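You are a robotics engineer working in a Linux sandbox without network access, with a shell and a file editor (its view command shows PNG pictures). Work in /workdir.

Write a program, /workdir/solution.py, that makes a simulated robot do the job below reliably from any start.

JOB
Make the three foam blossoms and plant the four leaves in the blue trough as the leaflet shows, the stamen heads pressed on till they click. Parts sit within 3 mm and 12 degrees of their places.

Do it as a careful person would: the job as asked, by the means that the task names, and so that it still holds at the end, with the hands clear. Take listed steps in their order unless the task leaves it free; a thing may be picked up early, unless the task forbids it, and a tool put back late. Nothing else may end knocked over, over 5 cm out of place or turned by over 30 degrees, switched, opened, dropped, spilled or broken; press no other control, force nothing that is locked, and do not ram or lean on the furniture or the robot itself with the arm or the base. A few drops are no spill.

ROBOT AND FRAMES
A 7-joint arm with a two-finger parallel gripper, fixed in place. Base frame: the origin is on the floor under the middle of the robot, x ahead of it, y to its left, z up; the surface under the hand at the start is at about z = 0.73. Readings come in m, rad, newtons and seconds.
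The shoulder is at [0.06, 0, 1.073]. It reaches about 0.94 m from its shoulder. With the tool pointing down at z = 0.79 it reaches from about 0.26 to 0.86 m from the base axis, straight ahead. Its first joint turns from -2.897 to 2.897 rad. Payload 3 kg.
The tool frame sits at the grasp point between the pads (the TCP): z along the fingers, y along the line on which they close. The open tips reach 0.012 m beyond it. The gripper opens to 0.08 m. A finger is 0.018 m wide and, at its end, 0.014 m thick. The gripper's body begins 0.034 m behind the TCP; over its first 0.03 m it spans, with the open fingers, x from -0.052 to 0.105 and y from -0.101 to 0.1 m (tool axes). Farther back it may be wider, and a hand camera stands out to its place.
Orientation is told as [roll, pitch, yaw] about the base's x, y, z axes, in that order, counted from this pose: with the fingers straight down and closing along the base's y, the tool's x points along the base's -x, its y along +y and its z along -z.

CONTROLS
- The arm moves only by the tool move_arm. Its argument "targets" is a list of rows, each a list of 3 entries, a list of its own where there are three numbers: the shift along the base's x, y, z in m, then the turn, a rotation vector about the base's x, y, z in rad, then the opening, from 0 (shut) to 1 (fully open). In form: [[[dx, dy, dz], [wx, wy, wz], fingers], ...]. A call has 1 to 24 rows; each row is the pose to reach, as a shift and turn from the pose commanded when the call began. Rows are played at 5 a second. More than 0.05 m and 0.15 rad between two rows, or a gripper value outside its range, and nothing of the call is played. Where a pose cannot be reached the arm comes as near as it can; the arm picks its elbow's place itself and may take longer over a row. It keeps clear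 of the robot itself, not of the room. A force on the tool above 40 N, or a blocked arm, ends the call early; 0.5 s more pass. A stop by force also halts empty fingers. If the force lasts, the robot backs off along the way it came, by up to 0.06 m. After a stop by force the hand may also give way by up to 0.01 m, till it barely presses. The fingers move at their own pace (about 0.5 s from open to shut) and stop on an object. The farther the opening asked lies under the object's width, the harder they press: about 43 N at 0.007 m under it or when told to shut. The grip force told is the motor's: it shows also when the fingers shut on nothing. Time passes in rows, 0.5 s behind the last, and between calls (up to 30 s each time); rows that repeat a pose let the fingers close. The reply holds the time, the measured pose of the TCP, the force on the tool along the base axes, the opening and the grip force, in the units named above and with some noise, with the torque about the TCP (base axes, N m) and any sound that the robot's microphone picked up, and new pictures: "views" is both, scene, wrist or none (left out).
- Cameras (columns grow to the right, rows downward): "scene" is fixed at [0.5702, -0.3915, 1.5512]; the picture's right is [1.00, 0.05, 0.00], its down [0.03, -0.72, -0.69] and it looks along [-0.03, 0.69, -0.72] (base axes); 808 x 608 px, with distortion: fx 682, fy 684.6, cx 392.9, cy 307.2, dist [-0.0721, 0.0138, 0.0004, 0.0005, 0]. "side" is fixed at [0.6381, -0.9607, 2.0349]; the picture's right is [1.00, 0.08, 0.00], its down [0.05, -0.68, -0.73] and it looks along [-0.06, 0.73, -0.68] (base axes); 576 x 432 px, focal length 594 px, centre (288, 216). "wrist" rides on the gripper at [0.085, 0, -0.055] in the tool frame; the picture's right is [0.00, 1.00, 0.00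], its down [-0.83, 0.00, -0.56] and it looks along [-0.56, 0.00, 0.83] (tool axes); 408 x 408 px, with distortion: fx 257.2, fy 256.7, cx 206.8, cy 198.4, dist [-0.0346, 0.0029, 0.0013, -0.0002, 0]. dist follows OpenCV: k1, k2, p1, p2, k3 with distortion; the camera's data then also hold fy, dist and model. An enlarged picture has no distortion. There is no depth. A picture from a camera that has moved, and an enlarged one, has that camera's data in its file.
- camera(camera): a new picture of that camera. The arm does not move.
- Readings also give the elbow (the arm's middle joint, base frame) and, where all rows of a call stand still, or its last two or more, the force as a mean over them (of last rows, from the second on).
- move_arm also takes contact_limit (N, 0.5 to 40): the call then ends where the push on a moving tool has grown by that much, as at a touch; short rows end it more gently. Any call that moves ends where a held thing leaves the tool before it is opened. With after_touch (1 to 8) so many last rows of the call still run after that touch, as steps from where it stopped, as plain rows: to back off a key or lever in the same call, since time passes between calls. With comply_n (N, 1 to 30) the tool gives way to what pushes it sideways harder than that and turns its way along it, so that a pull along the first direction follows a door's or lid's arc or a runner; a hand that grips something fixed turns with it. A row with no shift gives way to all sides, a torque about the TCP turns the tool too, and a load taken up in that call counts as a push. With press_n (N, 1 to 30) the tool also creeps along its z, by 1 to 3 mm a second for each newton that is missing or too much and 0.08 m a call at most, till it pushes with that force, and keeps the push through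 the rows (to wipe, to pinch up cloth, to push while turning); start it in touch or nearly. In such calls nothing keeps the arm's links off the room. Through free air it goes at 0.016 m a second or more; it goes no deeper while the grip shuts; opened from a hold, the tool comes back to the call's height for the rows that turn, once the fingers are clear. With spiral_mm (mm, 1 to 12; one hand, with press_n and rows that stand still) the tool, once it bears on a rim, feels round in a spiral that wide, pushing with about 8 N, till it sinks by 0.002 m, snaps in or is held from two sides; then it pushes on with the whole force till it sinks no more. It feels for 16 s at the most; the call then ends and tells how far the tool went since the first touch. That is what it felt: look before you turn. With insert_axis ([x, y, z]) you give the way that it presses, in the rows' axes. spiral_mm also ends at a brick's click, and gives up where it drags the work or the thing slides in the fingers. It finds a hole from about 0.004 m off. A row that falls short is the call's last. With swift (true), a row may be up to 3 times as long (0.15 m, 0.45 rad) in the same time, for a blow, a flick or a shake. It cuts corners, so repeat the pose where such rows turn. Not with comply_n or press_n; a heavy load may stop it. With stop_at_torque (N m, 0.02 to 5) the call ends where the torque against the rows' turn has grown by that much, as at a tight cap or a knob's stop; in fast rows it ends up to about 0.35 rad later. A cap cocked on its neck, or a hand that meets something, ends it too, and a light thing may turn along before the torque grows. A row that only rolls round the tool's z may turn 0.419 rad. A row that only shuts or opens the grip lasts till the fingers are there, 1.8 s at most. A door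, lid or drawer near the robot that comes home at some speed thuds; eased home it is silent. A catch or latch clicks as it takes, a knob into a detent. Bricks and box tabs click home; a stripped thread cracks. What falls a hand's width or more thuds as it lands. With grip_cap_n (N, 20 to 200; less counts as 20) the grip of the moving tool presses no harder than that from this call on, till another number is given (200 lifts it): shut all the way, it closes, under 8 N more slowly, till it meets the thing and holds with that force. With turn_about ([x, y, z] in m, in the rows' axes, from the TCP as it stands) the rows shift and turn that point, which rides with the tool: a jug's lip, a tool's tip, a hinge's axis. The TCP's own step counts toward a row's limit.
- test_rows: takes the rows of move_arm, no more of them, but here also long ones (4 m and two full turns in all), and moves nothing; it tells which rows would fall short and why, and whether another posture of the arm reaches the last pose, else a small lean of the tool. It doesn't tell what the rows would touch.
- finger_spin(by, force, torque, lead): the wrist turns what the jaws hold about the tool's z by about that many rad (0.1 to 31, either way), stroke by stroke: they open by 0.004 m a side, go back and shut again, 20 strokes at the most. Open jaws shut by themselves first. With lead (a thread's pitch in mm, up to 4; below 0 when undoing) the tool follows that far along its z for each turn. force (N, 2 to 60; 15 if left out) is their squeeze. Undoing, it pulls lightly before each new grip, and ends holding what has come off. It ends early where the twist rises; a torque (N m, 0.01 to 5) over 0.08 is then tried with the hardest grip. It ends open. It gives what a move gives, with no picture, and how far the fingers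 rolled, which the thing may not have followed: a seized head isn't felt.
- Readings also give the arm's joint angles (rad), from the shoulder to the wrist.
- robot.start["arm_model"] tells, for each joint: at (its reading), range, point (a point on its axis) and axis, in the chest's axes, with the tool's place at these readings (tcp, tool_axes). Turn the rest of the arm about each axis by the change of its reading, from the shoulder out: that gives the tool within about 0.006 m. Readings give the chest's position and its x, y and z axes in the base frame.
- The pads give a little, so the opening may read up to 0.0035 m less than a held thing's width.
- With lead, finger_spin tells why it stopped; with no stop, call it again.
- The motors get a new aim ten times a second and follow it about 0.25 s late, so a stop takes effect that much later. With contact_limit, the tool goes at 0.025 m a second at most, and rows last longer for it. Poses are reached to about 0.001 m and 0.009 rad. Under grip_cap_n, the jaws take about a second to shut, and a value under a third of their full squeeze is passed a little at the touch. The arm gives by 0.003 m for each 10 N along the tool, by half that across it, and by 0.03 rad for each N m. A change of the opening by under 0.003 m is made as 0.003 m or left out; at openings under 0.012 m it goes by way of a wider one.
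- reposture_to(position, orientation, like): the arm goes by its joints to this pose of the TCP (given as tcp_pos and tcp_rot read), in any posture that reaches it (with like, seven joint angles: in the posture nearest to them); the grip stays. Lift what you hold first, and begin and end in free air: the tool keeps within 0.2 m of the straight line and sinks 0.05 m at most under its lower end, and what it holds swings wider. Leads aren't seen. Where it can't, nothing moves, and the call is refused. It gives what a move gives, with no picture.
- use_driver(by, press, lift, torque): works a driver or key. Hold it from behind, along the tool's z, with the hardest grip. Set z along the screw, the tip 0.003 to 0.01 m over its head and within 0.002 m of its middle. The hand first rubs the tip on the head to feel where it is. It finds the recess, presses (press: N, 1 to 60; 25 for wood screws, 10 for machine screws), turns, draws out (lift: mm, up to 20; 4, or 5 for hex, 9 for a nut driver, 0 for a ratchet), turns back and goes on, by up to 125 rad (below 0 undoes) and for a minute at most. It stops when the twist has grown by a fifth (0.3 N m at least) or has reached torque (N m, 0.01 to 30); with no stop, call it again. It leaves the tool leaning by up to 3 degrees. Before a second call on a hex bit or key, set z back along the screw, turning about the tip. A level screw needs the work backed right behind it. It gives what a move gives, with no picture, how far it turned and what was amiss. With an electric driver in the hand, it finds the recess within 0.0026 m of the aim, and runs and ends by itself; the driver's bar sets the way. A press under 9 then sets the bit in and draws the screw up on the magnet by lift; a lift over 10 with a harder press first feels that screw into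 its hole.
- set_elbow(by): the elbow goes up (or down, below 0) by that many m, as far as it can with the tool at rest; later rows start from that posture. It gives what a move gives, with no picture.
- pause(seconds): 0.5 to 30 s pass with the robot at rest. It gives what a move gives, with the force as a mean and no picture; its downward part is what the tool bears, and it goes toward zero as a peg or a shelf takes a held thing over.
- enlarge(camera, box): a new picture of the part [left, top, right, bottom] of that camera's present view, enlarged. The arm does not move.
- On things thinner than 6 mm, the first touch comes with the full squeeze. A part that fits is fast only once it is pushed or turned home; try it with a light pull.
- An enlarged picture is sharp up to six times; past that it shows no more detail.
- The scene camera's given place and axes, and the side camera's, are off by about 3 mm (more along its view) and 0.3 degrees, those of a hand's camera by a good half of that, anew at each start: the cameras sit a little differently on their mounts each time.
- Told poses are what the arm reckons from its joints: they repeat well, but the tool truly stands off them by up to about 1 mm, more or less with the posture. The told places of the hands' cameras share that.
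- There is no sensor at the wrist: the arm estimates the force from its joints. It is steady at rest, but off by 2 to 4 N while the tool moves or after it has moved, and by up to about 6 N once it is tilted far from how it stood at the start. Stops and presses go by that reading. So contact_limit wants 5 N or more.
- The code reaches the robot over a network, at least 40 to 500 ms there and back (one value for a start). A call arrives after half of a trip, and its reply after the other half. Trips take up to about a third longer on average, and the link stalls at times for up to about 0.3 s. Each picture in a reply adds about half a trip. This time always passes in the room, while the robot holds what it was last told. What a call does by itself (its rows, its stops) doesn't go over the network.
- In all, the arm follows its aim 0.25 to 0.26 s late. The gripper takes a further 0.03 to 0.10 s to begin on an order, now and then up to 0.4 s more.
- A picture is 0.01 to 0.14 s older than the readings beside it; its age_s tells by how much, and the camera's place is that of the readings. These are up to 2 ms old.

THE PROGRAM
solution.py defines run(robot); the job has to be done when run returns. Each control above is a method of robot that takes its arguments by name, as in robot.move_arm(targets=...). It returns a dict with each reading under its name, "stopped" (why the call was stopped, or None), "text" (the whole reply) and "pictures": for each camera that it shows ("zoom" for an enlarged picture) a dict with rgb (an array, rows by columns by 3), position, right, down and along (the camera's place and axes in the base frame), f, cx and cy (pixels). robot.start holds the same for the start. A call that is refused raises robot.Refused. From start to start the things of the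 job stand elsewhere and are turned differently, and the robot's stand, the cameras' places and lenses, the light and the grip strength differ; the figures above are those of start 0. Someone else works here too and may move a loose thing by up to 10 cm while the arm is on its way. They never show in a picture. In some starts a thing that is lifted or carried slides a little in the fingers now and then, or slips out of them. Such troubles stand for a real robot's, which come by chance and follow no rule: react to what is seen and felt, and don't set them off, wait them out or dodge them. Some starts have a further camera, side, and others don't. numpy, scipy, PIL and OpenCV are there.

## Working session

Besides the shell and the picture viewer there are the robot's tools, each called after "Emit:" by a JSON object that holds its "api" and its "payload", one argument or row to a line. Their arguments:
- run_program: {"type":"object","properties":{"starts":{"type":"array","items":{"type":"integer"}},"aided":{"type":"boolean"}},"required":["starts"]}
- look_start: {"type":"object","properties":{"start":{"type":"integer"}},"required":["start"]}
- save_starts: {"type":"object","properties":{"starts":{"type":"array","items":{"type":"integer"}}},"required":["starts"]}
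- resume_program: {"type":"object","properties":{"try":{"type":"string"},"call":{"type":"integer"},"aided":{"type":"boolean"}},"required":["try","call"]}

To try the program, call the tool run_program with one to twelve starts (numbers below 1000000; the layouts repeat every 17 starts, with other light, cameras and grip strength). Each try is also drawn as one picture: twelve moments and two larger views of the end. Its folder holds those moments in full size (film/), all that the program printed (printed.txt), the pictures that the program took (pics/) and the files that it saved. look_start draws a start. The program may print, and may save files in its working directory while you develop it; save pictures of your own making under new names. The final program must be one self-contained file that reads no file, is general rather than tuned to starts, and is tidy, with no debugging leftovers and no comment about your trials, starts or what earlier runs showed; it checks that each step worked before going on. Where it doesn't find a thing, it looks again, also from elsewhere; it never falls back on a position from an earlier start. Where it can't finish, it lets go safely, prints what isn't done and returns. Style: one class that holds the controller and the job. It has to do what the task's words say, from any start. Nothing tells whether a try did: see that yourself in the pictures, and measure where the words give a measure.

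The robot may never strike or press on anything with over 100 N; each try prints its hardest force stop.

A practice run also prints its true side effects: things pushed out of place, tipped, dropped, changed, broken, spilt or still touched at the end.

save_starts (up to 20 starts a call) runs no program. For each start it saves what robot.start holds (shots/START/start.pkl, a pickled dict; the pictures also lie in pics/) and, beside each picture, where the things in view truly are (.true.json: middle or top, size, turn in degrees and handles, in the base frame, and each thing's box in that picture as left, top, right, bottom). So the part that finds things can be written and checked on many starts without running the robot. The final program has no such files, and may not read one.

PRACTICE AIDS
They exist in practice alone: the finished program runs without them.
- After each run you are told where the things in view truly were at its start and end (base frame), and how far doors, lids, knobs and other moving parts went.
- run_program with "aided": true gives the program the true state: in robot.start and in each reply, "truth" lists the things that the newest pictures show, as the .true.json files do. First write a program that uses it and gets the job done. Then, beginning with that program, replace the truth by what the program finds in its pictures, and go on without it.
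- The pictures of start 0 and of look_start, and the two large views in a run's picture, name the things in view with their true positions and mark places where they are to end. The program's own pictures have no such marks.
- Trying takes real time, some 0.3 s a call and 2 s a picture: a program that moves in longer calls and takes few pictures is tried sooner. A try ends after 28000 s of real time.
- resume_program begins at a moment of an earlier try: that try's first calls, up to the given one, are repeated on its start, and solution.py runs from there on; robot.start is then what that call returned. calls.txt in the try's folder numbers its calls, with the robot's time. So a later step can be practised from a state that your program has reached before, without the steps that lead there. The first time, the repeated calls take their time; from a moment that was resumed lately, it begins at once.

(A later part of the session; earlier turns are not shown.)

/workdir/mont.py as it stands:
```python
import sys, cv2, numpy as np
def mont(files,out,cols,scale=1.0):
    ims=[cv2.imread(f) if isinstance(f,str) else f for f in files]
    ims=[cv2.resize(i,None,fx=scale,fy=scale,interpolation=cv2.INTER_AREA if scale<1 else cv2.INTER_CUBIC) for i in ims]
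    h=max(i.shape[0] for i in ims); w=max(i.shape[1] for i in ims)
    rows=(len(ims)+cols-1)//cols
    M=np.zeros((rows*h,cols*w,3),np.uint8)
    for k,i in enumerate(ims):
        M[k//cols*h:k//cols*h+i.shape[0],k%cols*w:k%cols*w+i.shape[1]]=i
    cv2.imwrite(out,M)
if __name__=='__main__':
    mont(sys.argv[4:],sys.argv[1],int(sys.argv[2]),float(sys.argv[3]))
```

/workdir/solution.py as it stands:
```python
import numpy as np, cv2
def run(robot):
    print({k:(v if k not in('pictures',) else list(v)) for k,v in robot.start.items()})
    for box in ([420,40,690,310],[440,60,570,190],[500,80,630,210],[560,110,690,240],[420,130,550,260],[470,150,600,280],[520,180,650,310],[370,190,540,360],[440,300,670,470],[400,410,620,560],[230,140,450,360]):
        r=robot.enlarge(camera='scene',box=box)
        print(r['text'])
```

View /workdir/v/a.png

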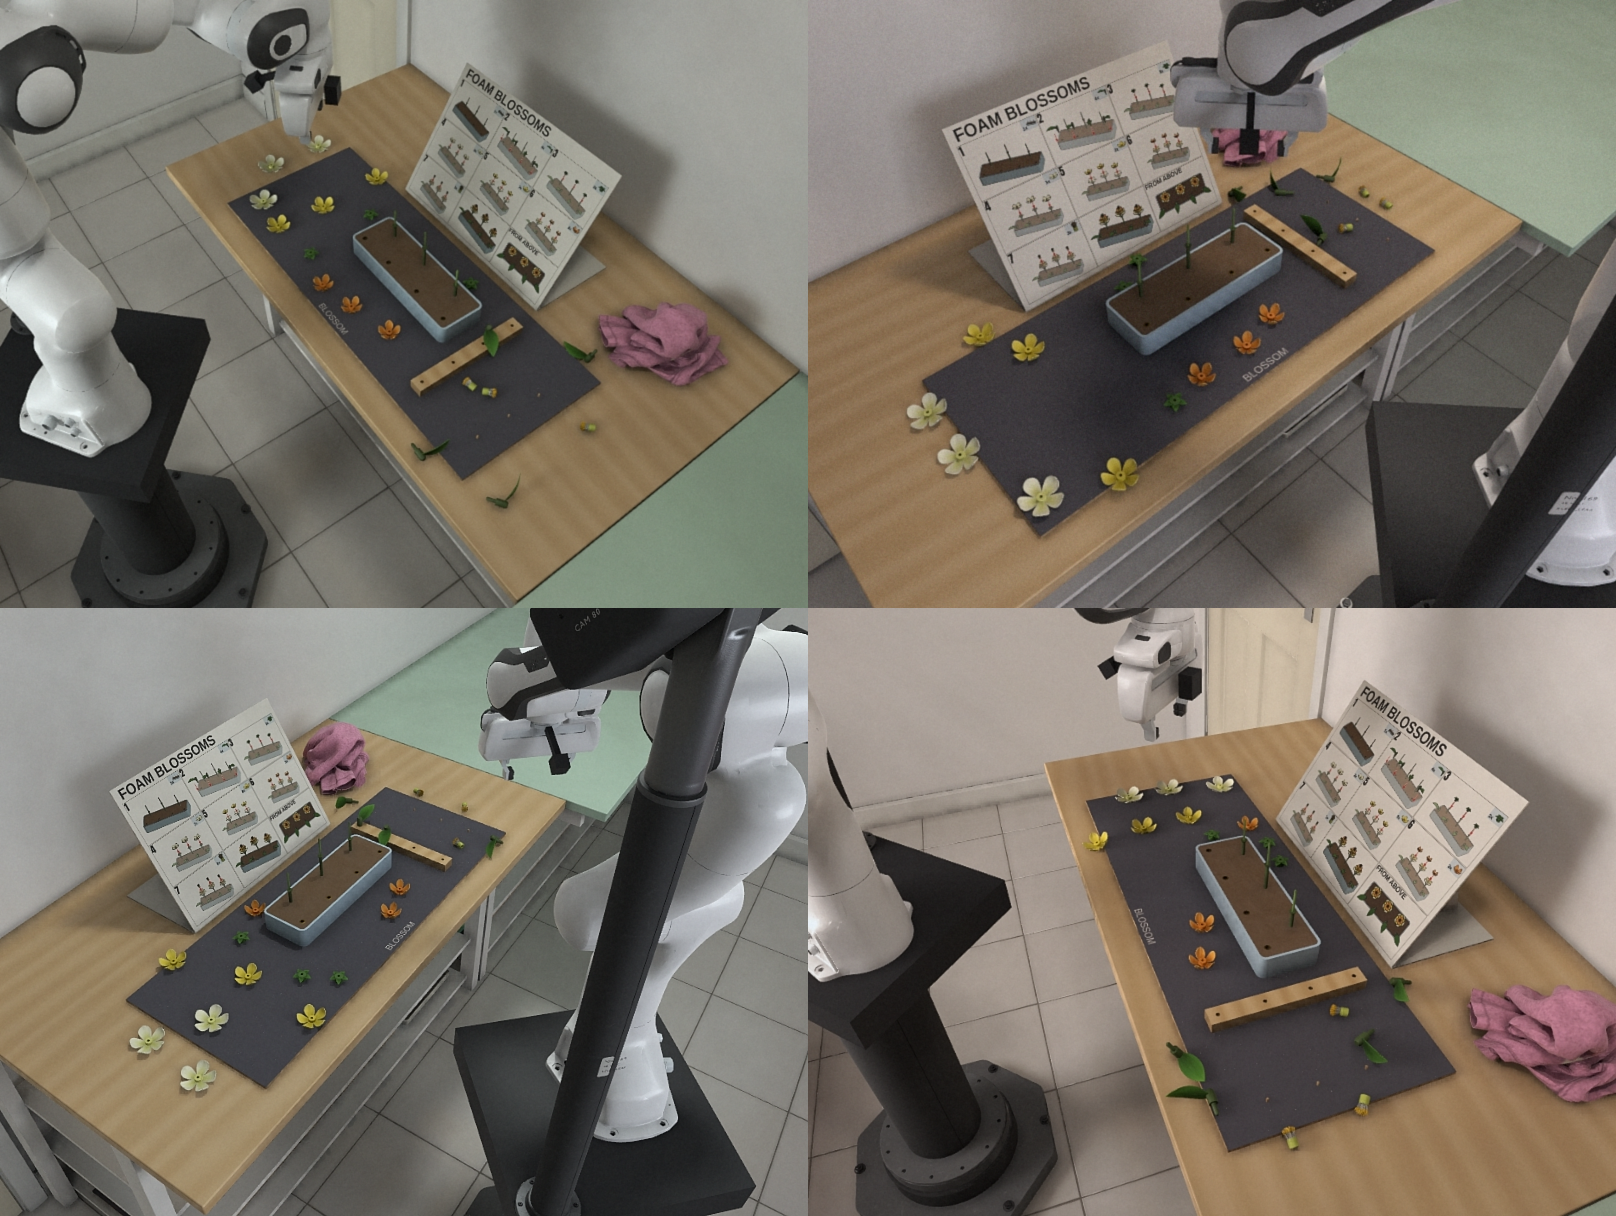

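View /workdir/v/b.png

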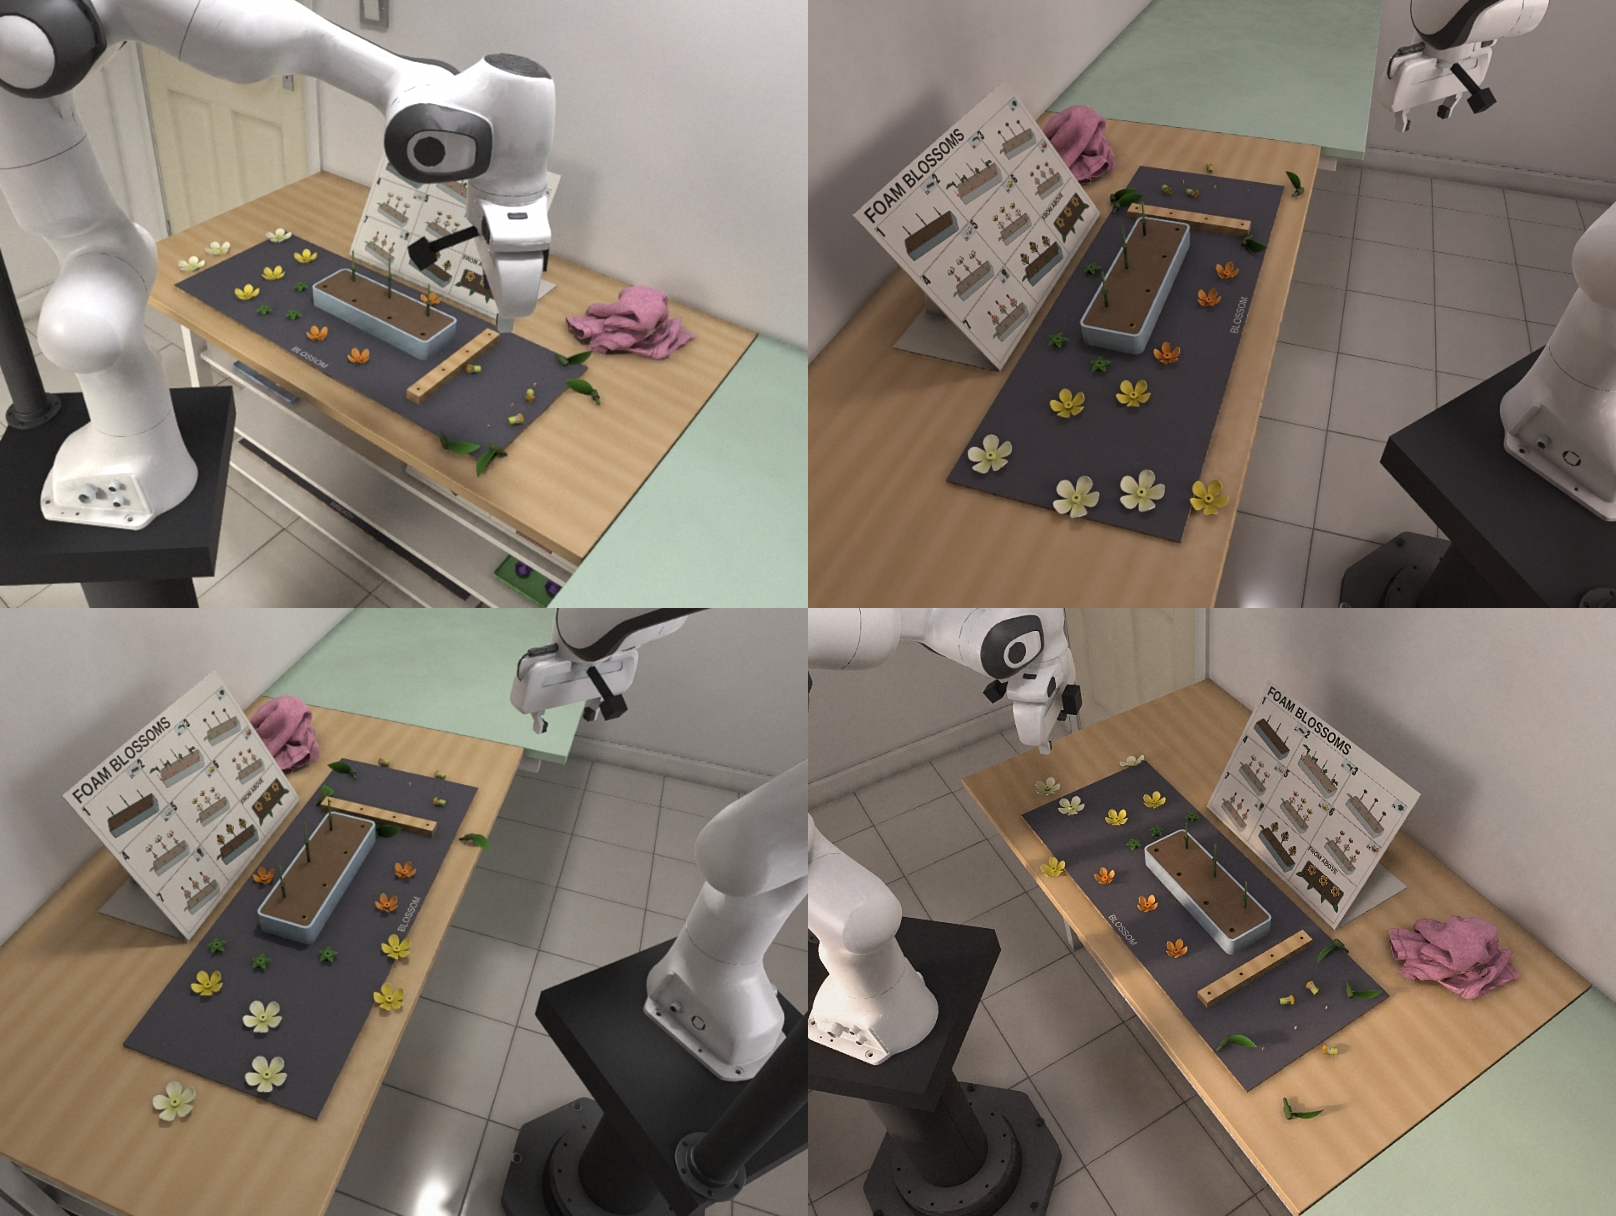

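```bash
cd /workdir; cat > base.py <<'EOF'
import numpy as np, cv2, pickle
from scipy.spatial.transform import Rotation as Rot
R0=np.diag([-1.,1.,-1.])
def unit(v):
    v=np.asarray(v,float); return v/np.linalg.norm(v)
def tool_R(rpy): return Rot.from_euler('xyz',rpy).as_matrix()@R0
def tool_rpy(R): return Rot.from_matrix(R@R0.T).as_euler('xyz')
class B:
    def __init__(s,robot):
        s.r=robot; s.last=robot.start; s.p=np.array(robot.start['tcp_pos']); s.R=tool_R(robot.start['tcp_rot']); s.g=min(1,robot.start['grip_width']/0.08); s.log=[]
    def go(s,p=None,R=None,g=None,step=0.04,astep=0.13,hold=0,**kw):
        p=s.p if p is None else np.array(p,float); R=s.R if R is None else R; g=s.g if g is None else g
        while True:
            w=Rot.from_matrix(R@s.R.T).as_rotvec(); d=p-s.p
            n=max(1,int(np.ceil(max(np.linalg.norm(d)/step,np.linalg.norm(w)/astep))))
            m=min(n,24-hold)
            rows=[[list(d*(i+1)/n),list(w*(i+1)/n),g] for i in range(m)]
            if m==n: rows+=[rows[-1]]*hold
            k=dict(kw)
            if m<n: k.pop('views',None)
            r=s.r.move_arm(targets=rows,**k); s.last=r; s.g=g
            if r['stopped']:
                print('STOP',r['stopped']); s.p=np.array(r['tcp_pos']); s.R=tool_R(r['tcp_rot']); return r
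            s.p=s.p+d*m/n; s.R=Rot.from_rotvec(w*m/n).as_matrix()@s.R
            if m==n:
                e=np.linalg.norm(np.array(r['tcp_pos'])-s.p)
                if e>0.003: print('short',e,r['text'])
                return r
    def look_from(s,cam,target,down_hint):
        along=unit(np.array(target)-cam); down=unit(np.array(down_hint)-along*(along@down_hint)); right=np.cross(down,along)
        C=np.array([[0,1,0],[-0.8263,0,-0.5632],[-0.5632,0,0.8263]]).T
        R=np.array([right,down,along]).T@C.T
        R=Rot.from_matrix(R).as_matrix()
        return np.array(cam)-R@np.array([0.085,0,-0.055]),R
    def zoom_at(s,P,half,cam='wrist'):
        c=s.cam(cam); d=np.array(P)-c['position']; x=np.array([d@c['right'],d@c['down']])/(d@c['along'])
        r2=x@x; k=c.get('dist',[0]*5); x=x*(1+k[0]*r2+k[1]*r2*r2)
        u=x*c['f']+[c['cx'],c['cy']]
        h=half
        box=[int(u[0]-h),int(u[1]-h),int(u[0]+h),int(u[1]+h)]
        r=s.r.enlarge(camera=cam,box=box); s.log.append(r); return r
    def cam(s,name):
        c=dict(s.r.start['pictures'][name])
        if name=='wrist':
            R_0=tool_R(s.r.start['tcp_rot']); p0=np.array(s.r.start['tcp_pos']); R=tool_R(s.last['tcp_rot']); p=np.array(s.last['tcp_pos'])
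            T=R@R_0.T
            c['position']=p+T@(c['position']-p0)
            for k in('right','down','along'): c[k]=T@c[k]
        return c
def Rz(a): return Rot.from_euler('z',a).as_matrix()
EOF
cat > t1.py <<'EOF'
def run(robot):
    b=B(robot)
    n=unit([-0.72,-0.69,0.35])
    L=np.array([0.72,0.60,0.86])
    p,R=b.look_from(L+n*0.30+[0,0,0.05],L,np.array([0,0,-1.]))
    print(p,tool_rpy(R))
    # camera upside down is easier for the wrist
    r=b.go([0.40,0.32,1.0],Rz(0.75)@R0,views='wrist')
    r=b.go([0.50,0.40,0.95],Rot.from_rotvec(np.array([0.68,-0.73,0])*0.5).as_matrix()@Rz(0.75)@R0,views='both')
    print(r['text'])
    for y in range(0,408,102):
        for x in range(0,408,102):
            robot.enlarge(camera='wrist',box=[x,y,x+102,y+102])
EOF
cat base.py t1.py > solution.py
```

```text
(no output)
```

Emit:
{"api": "run_program", "payload": {
  "starts": [0]
}}

```text
start 0: the program ran to its end; ended at 12 s after 18 calls; force stops 0; side effects: none; picture: runs/003_start0/film.png
truly, at the start (base frame, m): calyx middle [0.358, 0.471, 0.742], turned -120.0 degrees; large petal layer middle [0.419, 0.75, 0.742], turned -120.0 degrees; medium petal layer middle [0.287, 0.539, 0.743], turned 120.0 degrees; small petal layer middle [0.478, 0.445, 0.744], turned -141.0 degrees; calyx middle [0.43, 0.472, 0.742], turned 124.0 degrees; large petal layer middle [0.295, 0.694, 0.742], turned 26.0 degrees; medium petal layer middle [0.392, 0.619, 0.743], turned -11.0 degrees; small petal layer middle [0.52, 0.397, 0.744], turned 140.0 degrees; calyx middle [0.583, 0.597, 0.742], turned 15.0 degrees; large petal layer middle [0.332, 0.806, 0.736], turned -136.0 degrees; medium petal layer middle [0.459, 0.667, 0.743], turned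 -138.0 degrees; small petal layer middle [0.585, 0.33, 0.744], turned 55.0 degrees; leaf pick middle [0.596, 0.127, 0.744], turned -65.0 degrees; leaf pick middle [0.783, 0.033, 0.745], turned 45.0 degrees; leaf pick middle [0.636, 0.105, 0.749], turned -119.0 degrees; leaf pick middle [0.838, 0.341, 0.751], turned 64.0 degrees
truly, at the end (base frame, m): calyx middle [0.358, 0.471, 0.742], turned -120.0 degrees; large petal layer middle [0.419, 0.75, 0.742], turned -120.0 degrees; medium petal layer middle [0.287, 0.539, 0.743], turned 120.0 degrees; small petal layer middle [0.478, 0.445, 0.744], turned -141.0 degrees; calyx middle [0.43, 0.472, 0.742], turned 124.0 degrees; large petal layer middle [0.295, 0.694, 0.742], turned 26.0 degrees; medium petal layer middle [0.392, 0.619, 0.743], turned -11.0 degrees; small petal layer middle [0.52, 0.397, 0.744], turned 140.0 degrees; calyx middle [0.583, 0.597, 0.742], turned 15.0 degrees; large petal layer middle [0.332, 0.806, 0.736], turned -136.0 degrees; medium petal layer middle [0.459, 0.667, 0.743], turned -138.0 degrees; small petal layer middle [0.585, 0.33, 0.744], turned 55.0 degrees; leaf pick middle [0.596, 0.127, 0.744], turned -65.0 degrees; leaf pick middle [0.783, 0.033, 0.745], turned 45.0 degrees; leaf pick middle [0.636, 0.105, 0.749], turned -119.0 degrees; leaf pick middle [0.838, 0.341, 0.751], turned 64.0 degrees
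[0.56198901 0.4485728  0.9310787 ] [3.14159265 1.4580144  0.76412478]
time_s: 3.7
tcp_pos: [0.5004, 0.3997, 0.9511]
tcp_rot: [0.003, -0.494, 0.749]
wrist_force: [-1.9, -1.5, -0.7]
wrist_torque: [0.02, -0.23, -0.13]
grip_width: 0.08
finger_force: 0.0
joint angles: [0.897, 0.192, -0.133, 2.37, 0.204, 0.089, -0.176]
elbow: [0.1559, 0.1031, 1.368]
joints allow a turn about the tool's z of: [2.967, -4.538]
chest position: [0.0, -0.0, 1.073]
chest axes: [[1.0, 0.0, -0.0001], [0.0, 1.0, 0.0], [0.0001, 0.0, 1.0]]
```

```bash
cd /workdir; ls runs/003_start0/pics; python3 mont.py v/a.png 4 1 $(ls runs/003_start0/pics/*zoom.png)
```

```text
000_scene.json
000_scene.png
000_side.json
000_side.png
000_wrist.json
000_wrist.png
001_wrist.json
001_wrist.png
002_scene.json
002_scene.png
002_wrist.json
002_wrist.png
003_zoom.json
003_zoom.png
004_zoom.json
004_zoom.png
005_zoom.json
005_zoom.png
006_zoom.json
006_zoom.png
007_zoom.json
007_zoom.png
008_zoom.json
008_zoom.png
009_zoom.json
009_zoom.png
010_zoom.json
010_zoom.png
011_zoom.json
011_zoom.png
012_zoom.json
012_zoom.png
013_zoom.json
013_zoom.png
015_zoom.json
015_zoom.png
016_zoom.json
016_zoom.png
017_zoom.json
017_zoom.png
018_zoom.json
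018_zoom.png
019_zoom.json
019_zoom.png
```

View /workdir/v/a.png

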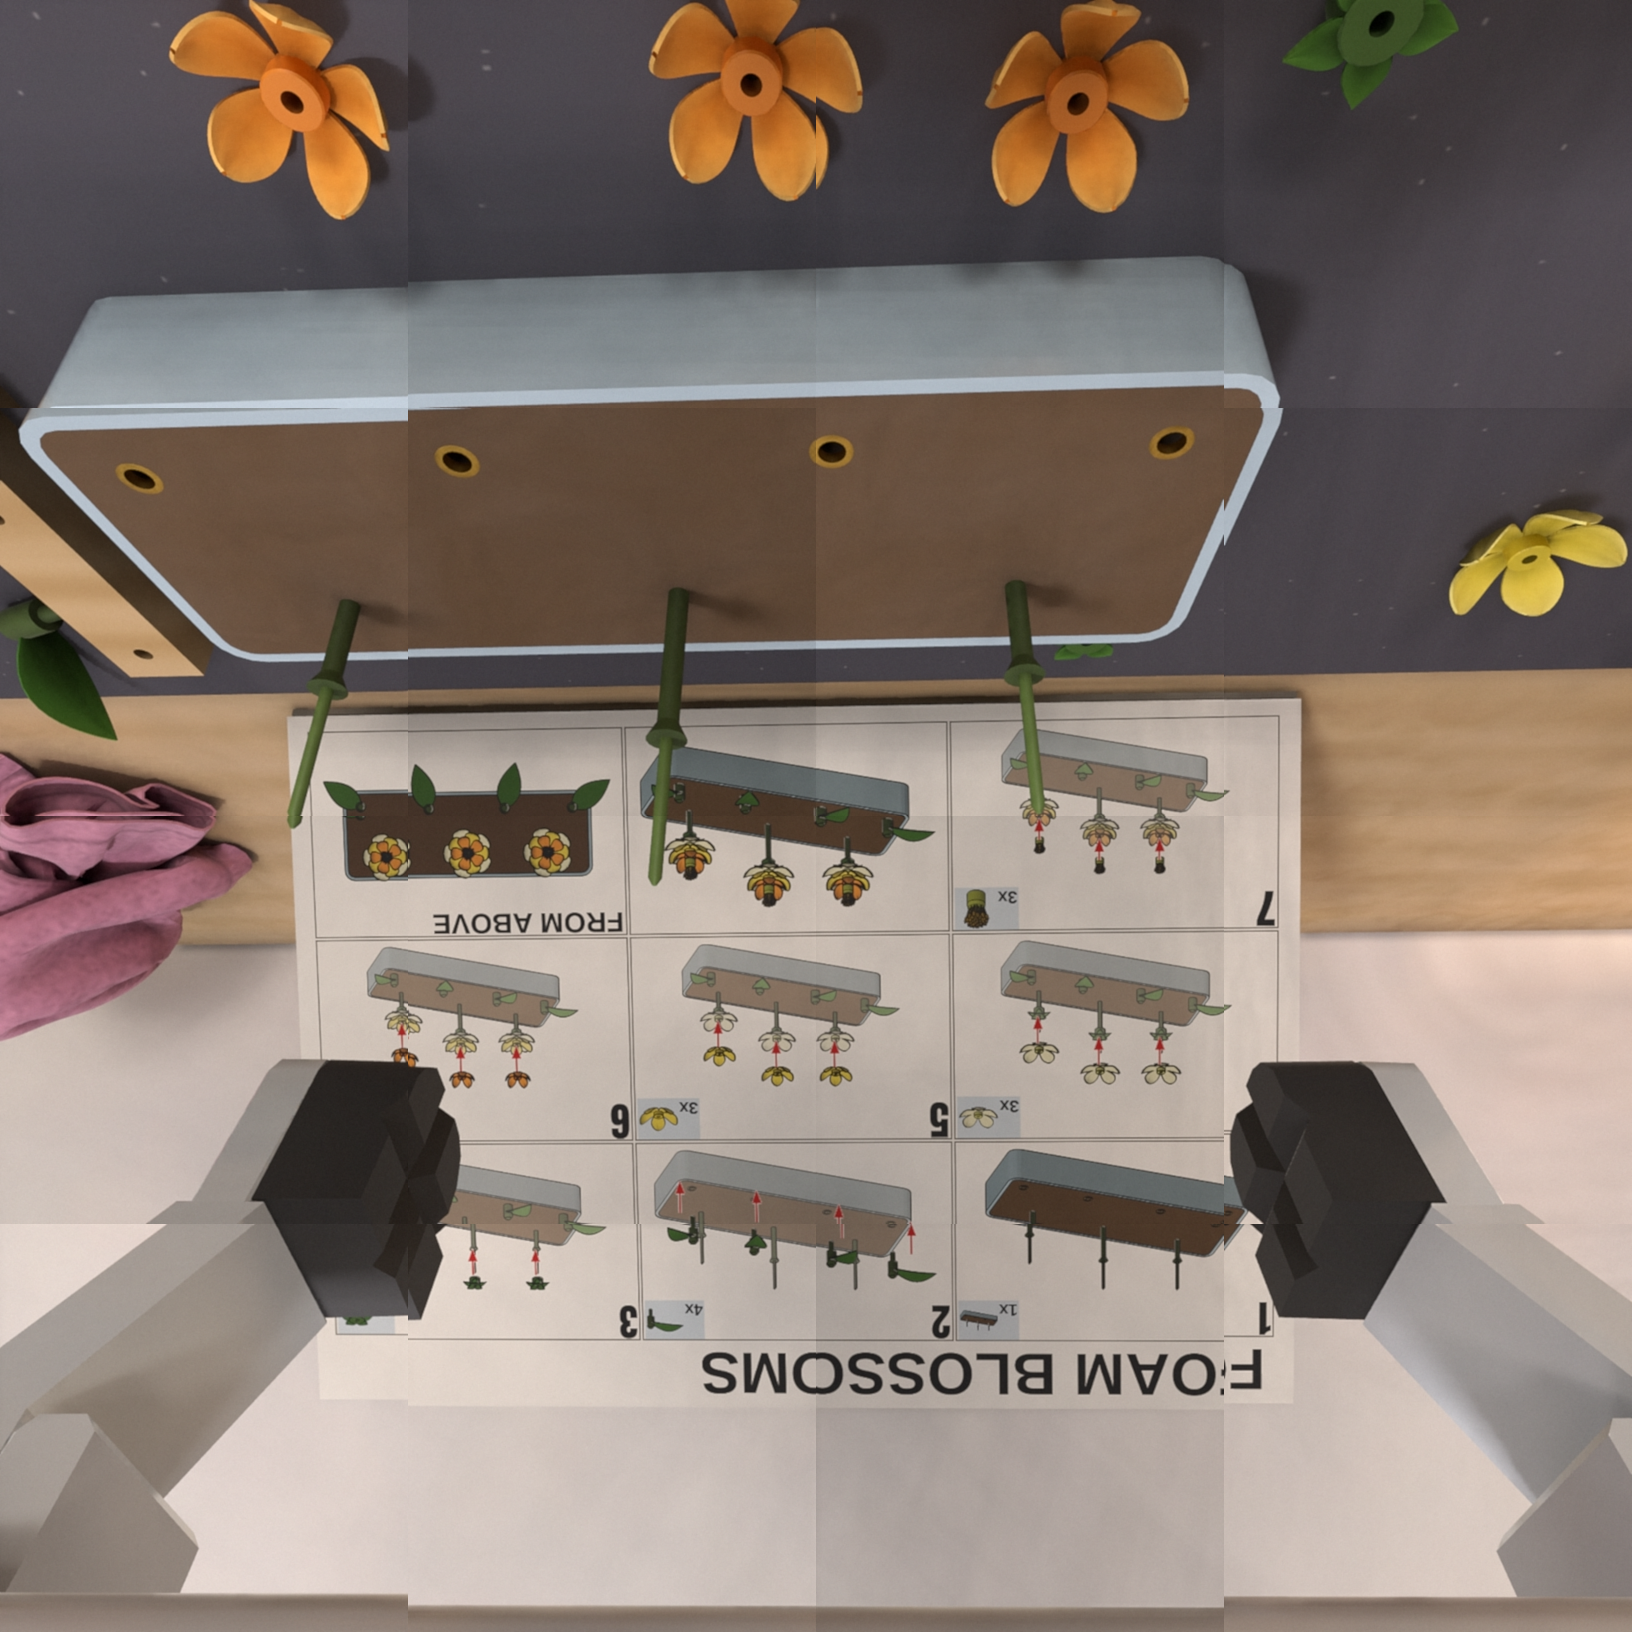

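```bash
cd /workdir; cat > tl.py <<'EOF'
import numpy as np, cv2, json, pickle, glob
from scipy.spatial.transform import Rotation as Rot
np.set_printoptions(precision=4,suppress=True,linewidth=160)
class Cam:
    def __init__(s,d,img=None):
        s.d=d; s.p=np.array(d['position'],float); M=np.array([d['right'],d['down'],d['along']],float).T
        s.R=Rot.from_matrix(M).as_matrix(); s.f=np.array([d['f'],d.get('fy',d['f'])]); s.c=np.array([d['cx'],d['cy']]); s.k=np.array(d.get('dist',[0]*5),float); s.img=img
    def proj(s,P):
        q=(np.asarray(P,float)-s.p)@s.R; x=q[...,:2]/q[...,2:]
        r2=(x*x).sum(-1,keepdims=True); k=s.k; X,Y=x[...,:1],x[...,1:]
        xd=x*(1+k[0]*r2+k[1]*r2*r2)+np.concatenate([2*k[2]*X*Y+k[3]*(r2+2*X*X),k[2]*(r2+2*Y*Y)+2*k[3]*X*Y],-1)
        return xd*s.f+s.c
    def ray(s,u):
        xd=(np.asarray(u,float)-s.c)/s.f; x=xd.copy(); k=s.k
        for _ in range(8):
            r2=(x*x).sum(-1,keepdims=True); X,Y=x[...,:1],x[...,1:]
            x=(xd-np.concatenate([2*k[2]*X*Y+k[3]*(r2+2*X*X),k[2]*(r2+2*Y*Y)+2*k[3]*X*Y],-1))/(1+k[0]*r2+k[1]*r2*r2)
        d=np.concatenate([x,np.ones_like(x[...,:1])],-1)@s.R.T
        return d/np.linalg.norm(d,axis=-1,keepdims=True)
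    def onz(s,u,z):
        d=s.ray(u); return s.p+d*((z-s.p[2])/d[...,2:])
def load(path):
    path=path.replace('.png','')
    return Cam(json.load(open(path+'.json')),cv2.imread(path+'.png'))
def tri(obs):
    A=np.zeros((3,3));b=np.zeros(3)
    for c,u in obs:
        d=c.ray(u);M=np.eye(3)-np.outer(d,d);A+=M;b+=M@c.p
    P=np.linalg.solve(A,b); return P,[float(np.linalg.norm(c.proj(P)-u)) for c,u in obs]
def ortho(c,O,X,Y,w,h,res):
    xs,ys=np.meshgrid((np.arange(int(w/res))+.5)*res-w/2,(np.arange(int(h/res))+.5)*res-h/2)
    P=np.array(O)+xs[...,None]*np.array(X)+ys[...,None]*np.array(Y)
    u=c.proj(P).astype(np.float32)
    return cv2.remap(c.img,u[...,0],u[...,1],cv2.INTER_CUBIC)
EOF
python3 - <<'EOF'
from tl import *
D='runs/003_start0/pics/'
names=[3,4,5,6,7,8,9,10,11,12,13,15,16,17,18,19]
Z=[load(D+'%03d_zoom'%n) for n in names]
def W(x,y): return Z[y//408*4+x//408],np.array([x%408,y%408])
print(Z[0].d, Z[1].d)
z8=load('runs/002_start0/pics/008_zoom'); z1=load('runs/002_start0/pics/001_zoom')
for n,a,b in [('h1',(1172,442),(126,204)),('h2',(831,452),(239,287)),('h3',(457,461),(376,387)),('h4',(140,478),(508,484)),('t1',(1040,815),(250,71)),('t2',(655,884),(398,137)),('t3',(293,827),(554,274)),('c1',(1023,676),(247,140)),('c2',(666,738),(392,208)),('c3',(327,688),(544,345))]:
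    print(n,tri([W(*a),(z8,np.array(b))]))
for n,a,b in [('bl',(1301,699),(78,358)),('br',(288,716),(459,606)),('tr',(319,1398),(671,236)),('fa',(467,853),(414,491))]:
    print(n,tri([W(*a),(z1,np.array(b))]))
EOF
```

```text
{'position': [0.426, 0.3311, 0.9583], 'right': [-0.6829, 0.7306, 0.0003], 'down': [0.3342, 0.312, 0.8893], 'along': [0.6496, 0.6073, -0.4573], 'f': 949.2, 'cx': 798.4, 'cy': 768.9, 'age_s': 0.024} {'position': [0.426, 0.3311, 0.9583], 'right': [-0.6828, 0.7307, 0.0003], 'down': [0.3343, 0.312, 0.8893], 'along': [0.6497, 0.6073, -0.4573], 'f': 974.8, 'cx': 413.6, 'cy': 776.3, 'age_s': 0.039}
h1 (array([0.5007, 0.5153, 0.7639]), [17.341866178312213, 8.485347468730344])
h2 (array([0.5584, 0.4548, 0.7665]), [16.33741096212943, 8.086887240719538])
h3 (array([0.6224, 0.3889, 0.7684]), [14.370517959925504, 7.270395176461599])
h4 (array([0.6792, 0.3312, 0.7693]), [13.45447121955384, 7.158806972140412])
t1 (array([0.5576, 0.5227, 0.8433]), [19.94719853861406, 10.666677619908107])
t2 (array([0.6258, 0.4568, 0.8599]), [17.671149518723347, 9.904436755892261])
t3 (array([0.6938, 0.3895, 0.8417]), [14.86880079863081, 9.157536762698532])
c1 (array([0.558 , 0.5236, 0.8008]), [17.572478793382214, 9.951912928999311])
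c2 (array([0.6264, 0.4572, 0.8176]), [16.0956717123672, 9.408710562022366])
c3 (array([0.6945, 0.3893, 0.7993]), [14.59954435601104, 9.23629808827182])
bl (array([0.5516, 0.7076, 0.7316]), [12.005829991798509, 5.522856276167867])
br (array([0.851 , 0.413 , 0.7297]), [6.947546390520746, 3.9225936937262142])
tr (array([0.9545, 0.5169, 0.9906]), [9.358171416050133, 6.315576969104828])
fa (array([0.8167, 0.4858, 0.7811]), [9.766442388440572, 5.383556948963967])
```

```bash
cd /workdir; cat >> base.py <<'EOF'
def view_pose(P,yaw,dist,tilt=0.0,off=0.0):
    # tool yaw, tilt>0 tips the camera toward looking straight down
    R=Rz(yaw)@Rot.from_euler('y',tilt).as_matrix()@R0
    a=0.5983+off
    along=R@np.array([-np.sin(a),0,np.cos(a)])
    cam=np.array(P)-along*dist
    return cam-R@np.array([0.085,0,-0.055]),R
EOF
cat > t1.py <<'EOF'
def run(robot):
    b=B(robot)
    r=b.go([0.62,0.30,1.0],Rz(0.78)@R0)
    r=b.go([0.74,0.41,0.93],views='wrist')
    ex=unit([0.2994,-0.2946,0]);ey=unit([0.1035,0.1039,0.261]);bl=np.array([0.5516,0.7076,0.7316])
    fa=np.array([0.8167,0.4858,0.7811])
    for dx in(-0.04,0,0.04): b.zoom_at(fa+ex*dx,34)
    b.zoom_at(fa,90)
    r=b.go(np.array([0.74,0.41,0.95])-ex*0.14,views='wrist')
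    for dx in(-0.03,0.03): b.zoom_at(fa+ex*(dx-0.14),34)
    b.zoom_at(fa-ex*0.14,90)
    # trough
    T=np.array([0.59,0.425,0.77])
    for yaw in(0.78,-0.5,2.0):
        p,R=view_pose(T,yaw,0.30,0.3); b.go(p,R,views='wrist',hold=2)
        for P in [(0.5007,0.5153,0.766),(0.5584,0.4548,0.7665),(0.6224,0.3889,0.7684),(0.6792,0.3312,0.7693)]: b.zoom_at(P,34)
    for name,P in [('small',(0.52,0.397,0.744)),('calyx',(0.358,0.471,0.742)),('medium',(0.392,0.619,0.743)),('large',(0.295,0.694,0.742))]:
        b.go(b.p+[0,0,0.05])
        for yaw,tilt,dist,off in((0.8,0.6,0.17,0),(0.8,0,0.15,0.3),(2.0,0,0.15,0.3),(-0.5,0,0.15,0.3)):
            if name=='small' and tilt==0: dist=0.23;off=0.1
            p,R=view_pose(P,yaw,dist,tilt,off); print(name,p); b.go(p,R,hold=2)
            b.zoom_at(P,int(max(34,{'small':.026,'calyx':.022,'medium':.03,'large':.034}[name]/dist*257*1.1)))
EOF
cat base.py t1.py > solution.py
python3 - <<'EOF'
import json
S=set()
for s in range(17):
    t=json.load(open(f'/workdir/shots/{s}/pics/000_scene.true.json'))['things']
    S|={(x['name'],tuple(x['size'])) for x in t}
print(S)
EOF
```

```text
{('medium petal layer', (0.048, 0.049, 0.014)), ('calyx', (0.031, 0.033, 0.012)), ('small petal layer', (0.039, 0.04, 0.015)), ('large petal layer', (0.056, 0.057, 0.013)), ('leaf pick', (0.061, 0.027, 0.042))}
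```

Emit:
{"api": "run_program", "payload": {
  "starts": [0]
}}

```text
start 0: the program ran to its end; ended at 95 s after 61 calls; force stops 0; side effects: none; picture: runs/004_start0/film.png
truly, at the start (base frame, m): calyx middle [0.358, 0.471, 0.742], turned -120.0 degrees; large petal layer middle [0.419, 0.75, 0.742], turned -120.0 degrees; medium petal layer middle [0.287, 0.539, 0.743], turned 120.0 degrees; small petal layer middle [0.478, 0.445, 0.744], turned -141.0 degrees; calyx middle [0.43, 0.472, 0.742], turned 124.0 degrees; large petal layer middle [0.295, 0.694, 0.742], turned 26.0 degrees; medium petal layer middle [0.392, 0.619, 0.743], turned -11.0 degrees; small petal layer middle [0.52, 0.397, 0.744], turned 140.0 degrees; calyx middle [0.583, 0.597, 0.742], turned 15.0 degrees; large petal layer middle [0.332, 0.806, 0.736], turned -136.0 degrees; medium petal layer middle [0.459, 0.667, 0.743], turned -138.0 degrees; small petal layer middle [0.585, 0.33, 0.744], turned 55.0 degrees; leaf pick middle [0.596, 0.127, 0.744], turned -65.0 degrees; leaf pick middle [0.783, 0.033, 0.745], turned 45.0 degrees; leaf pick middle [0.636, 0.105, 0.749], turned -119.0 degrees; leaf pick middle [0.838, 0.341, 0.751], turned 64.0 degrees
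truly, at the end (base frame, m): calyx middle [0.358, 0.471, 0.742], turned -120.0 degrees; large petal layer middle [0.419, 0.75, 0.742], turned -120.0 degrees; medium petal layer middle [0.287, 0.539, 0.743], turned 120.0 degrees; small petal layer middle [0.478, 0.445, 0.744], turned -141.0 degrees; calyx middle [0.43, 0.472, 0.742], turned 124.0 degrees; large petal layer middle [0.364, 0.712, 0.742], turned 26.0 degrees; medium petal layer middle [0.392, 0.619, 0.743], turned -11.0 degrees; small petal layer middle [0.52, 0.397, 0.744], turned 140.0 degrees; calyx middle [0.583, 0.597, 0.742], turned 15.0 degrees; large petal layer middle [0.332, 0.806, 0.736], turned -136.0 degrees; medium petal layer middle [0.459, 0.667, 0.743], turned -138.0 degrees; small petal layer middle [0.585, 0.33, 0.744], turned 55.0 degrees; leaf pick middle [0.596, 0.127, 0.744], turned -65.0 degrees; leaf pick middle [0.783, 0.033, 0.745], turned 45.0 degrees; leaf pick middle [0.636, 0.105, 0.749], turned -119.0 degrees; leaf pick middle [0.838, 0.341, 0.751], turned 64.0 degrees
inger_force: 0.1
joint angles: [1.614, 0.733, -0.515, 1.778, 0.361, 0.684, 1.682]
elbow: [0.089, 0.266, 1.26]
joints allow a turn about the tool's z of: [0.698, -6.109]
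chest position: [0.0, 0.0002, 1.073]
chest axes: [[1.0, 0.0, 0.0], [0.0, 1.0, -0.0001], [0.0, 0.0001, 1.0]]
large [0.32244132 0.72225464 0.81861169]
short 0.04342336016537894 time_s: 82.3
tcp_pos: [0.3081, 0.6814, 0.8219]
tcp_rot: [-0.091, 0.438, 0.401]
wrist_force: [0.0, -0.8, 2.3]
wrist_torque: [0.14, -0.15, -0.32]
grip_width: 0.08
finger_force: 0.1
joint angles: [1.171, 1.346, -0.054, 0.492, 0.279, 1.693, 0.707]
elbow: [0.191, 0.299, 1.063]
out of reach, approached as far as the arm can: row 11 (row 11: the arm is stretched; short by 0.01 m and 0.122 rad)
joints allow a turn about the tool's z of: [1.396, -4.363]
chest position: [0.0, 0.0001, 1.073]
chest axes: [[1.0, 0.0, 0.0], [0.0, 1.0, 0.0], [0.0, 0.0, 1.0]]
large [0.27246826 0.67080045 0.78044111]
short 0.043320875461562824 time_s: 85.3
tcp_pos: [0.2583, 0.63, 0.7838]
tcp_rot: [0.129, -0.122, 0.436]
wrist_force: [-0.9, -0.6, -0.3]
mean force: [-1.01, -0.29, -0.11]
wrist_torque: [0.07, -0.19, -0.07]
grip_width: 0.08
finger_force: 0.1
joint angles: [1.429, 0.721, -0.154, 1.883, 0.248, 0.375, 0.654]
elbow: [0.111, 0.2651, 1.257]
joints allow a turn about the tool's z of: [1.92, -5.061]
chest position: [0.0, 0.0001, 1.073]
chest axes: [[1.0, 0.0, 0.0], [0.0, 1.0, 0.0], [0.0, 0.0, 1.0]]
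large [0.30845834 0.664593   0.78044111]
short 0.0430057920847865 time_s: 89.0
tcp_pos: [0.2943, 0.6241, 0.7835]
tcp_rot: [0.129, -0.124, 1.636]
wrist_force: [-0.6, -1.0, -0.7]
mean force: [-0.62, -1.02, -0.48]
wrist_torque: [0.13, -0.16, -0.21]
grip_width: 0.08
finger_force: 0.1
joint angles: [0.983, 0.768, 0.222, 1.765, 0.033, 0.574, -0.532]
elbow: [0.199, 0.2409, 1.2441]
joints allow a turn about the tool's z of: [3.142, -3.665]
chest position: [0.0, 0.0001, 1.073]
chest axes: [[1.0, 0.0, 0.0], [0.0, 1.0, 0.0], [0.0, 0.0, 1.0]]
large [0.26661867 0.70950479 0.78044111]
short 0.04359237301531075 time_s: 94.7
tcp_pos: [0.252, 0.6686, 0.7841]
tcp_rot: [0.136, -0.124, -0.861]
wrist_force: [-1.2, -0.8, -1.1]
mean force: [-1.23, -0.78, -0.6]
wrist_torque: [0.13, -0.19, -0.22]
grip_width: 0.08
finger_force: 0.0
joint angles: [1.829, 0.956, -0.597, 1.595, 0.457, 0.719, 1.96]
elbow: [0.0291, 0.3, 1.1992]
joints allow a turn about the tool's z of: [0.349, -6.283]
chest position: [0.0, 0.0001, 1.073]
chest axes: [[1.0, 0.0, 0.0], [0.0, 1.0, 0.0], [0.0, 0.0, 1.0]]
```

```bash
cd /workdir; ls runs/004_start0/pics/*png | xargs -n1 basename | tr '\n' ' '; python3 - <<'EOF'
import glob,cv2
from mont import mont
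f=sorted(glob.glob('runs/004_start0/pics/*zoom.png'))
mont([cv2.rotate(cv2.imread(x),cv2.ROTATE_180) for x in f[:7]],'v/a.png',4)
mont(f[19:],'v/b.png',4)
EOF
```

```text
000_scene.png 000_side.png 000_wrist.png 002_wrist.png 003_zoom.png 004_zoom.png 006_zoom.png 007_zoom.png 008_wrist.png 009_zoom.png 010_zoom.png 011_zoom.png 012_wrist.png 014_zoom.png 015_zoom.png 016_zoom.png 017_zoom.png 018_wrist.png 020_zoom.png 021_zoom.png 022_zoom.png 023_zoom.png 024_wrist.png 026_zoom.png 027_zoom.png 028_zoom.png 029_zoom.png 033_zoom.png 035_zoom.png 038_zoom.png 041_zoom.png 045_zoom.png 047_zoom.png 050_zoom.png 053_zoom.png 056_zoom.png 059_zoom.png 061_zoom.png 064_zoom.png 068_zoom.png 070_zoom.png 073_zoom.png 076_zoom.png 
```

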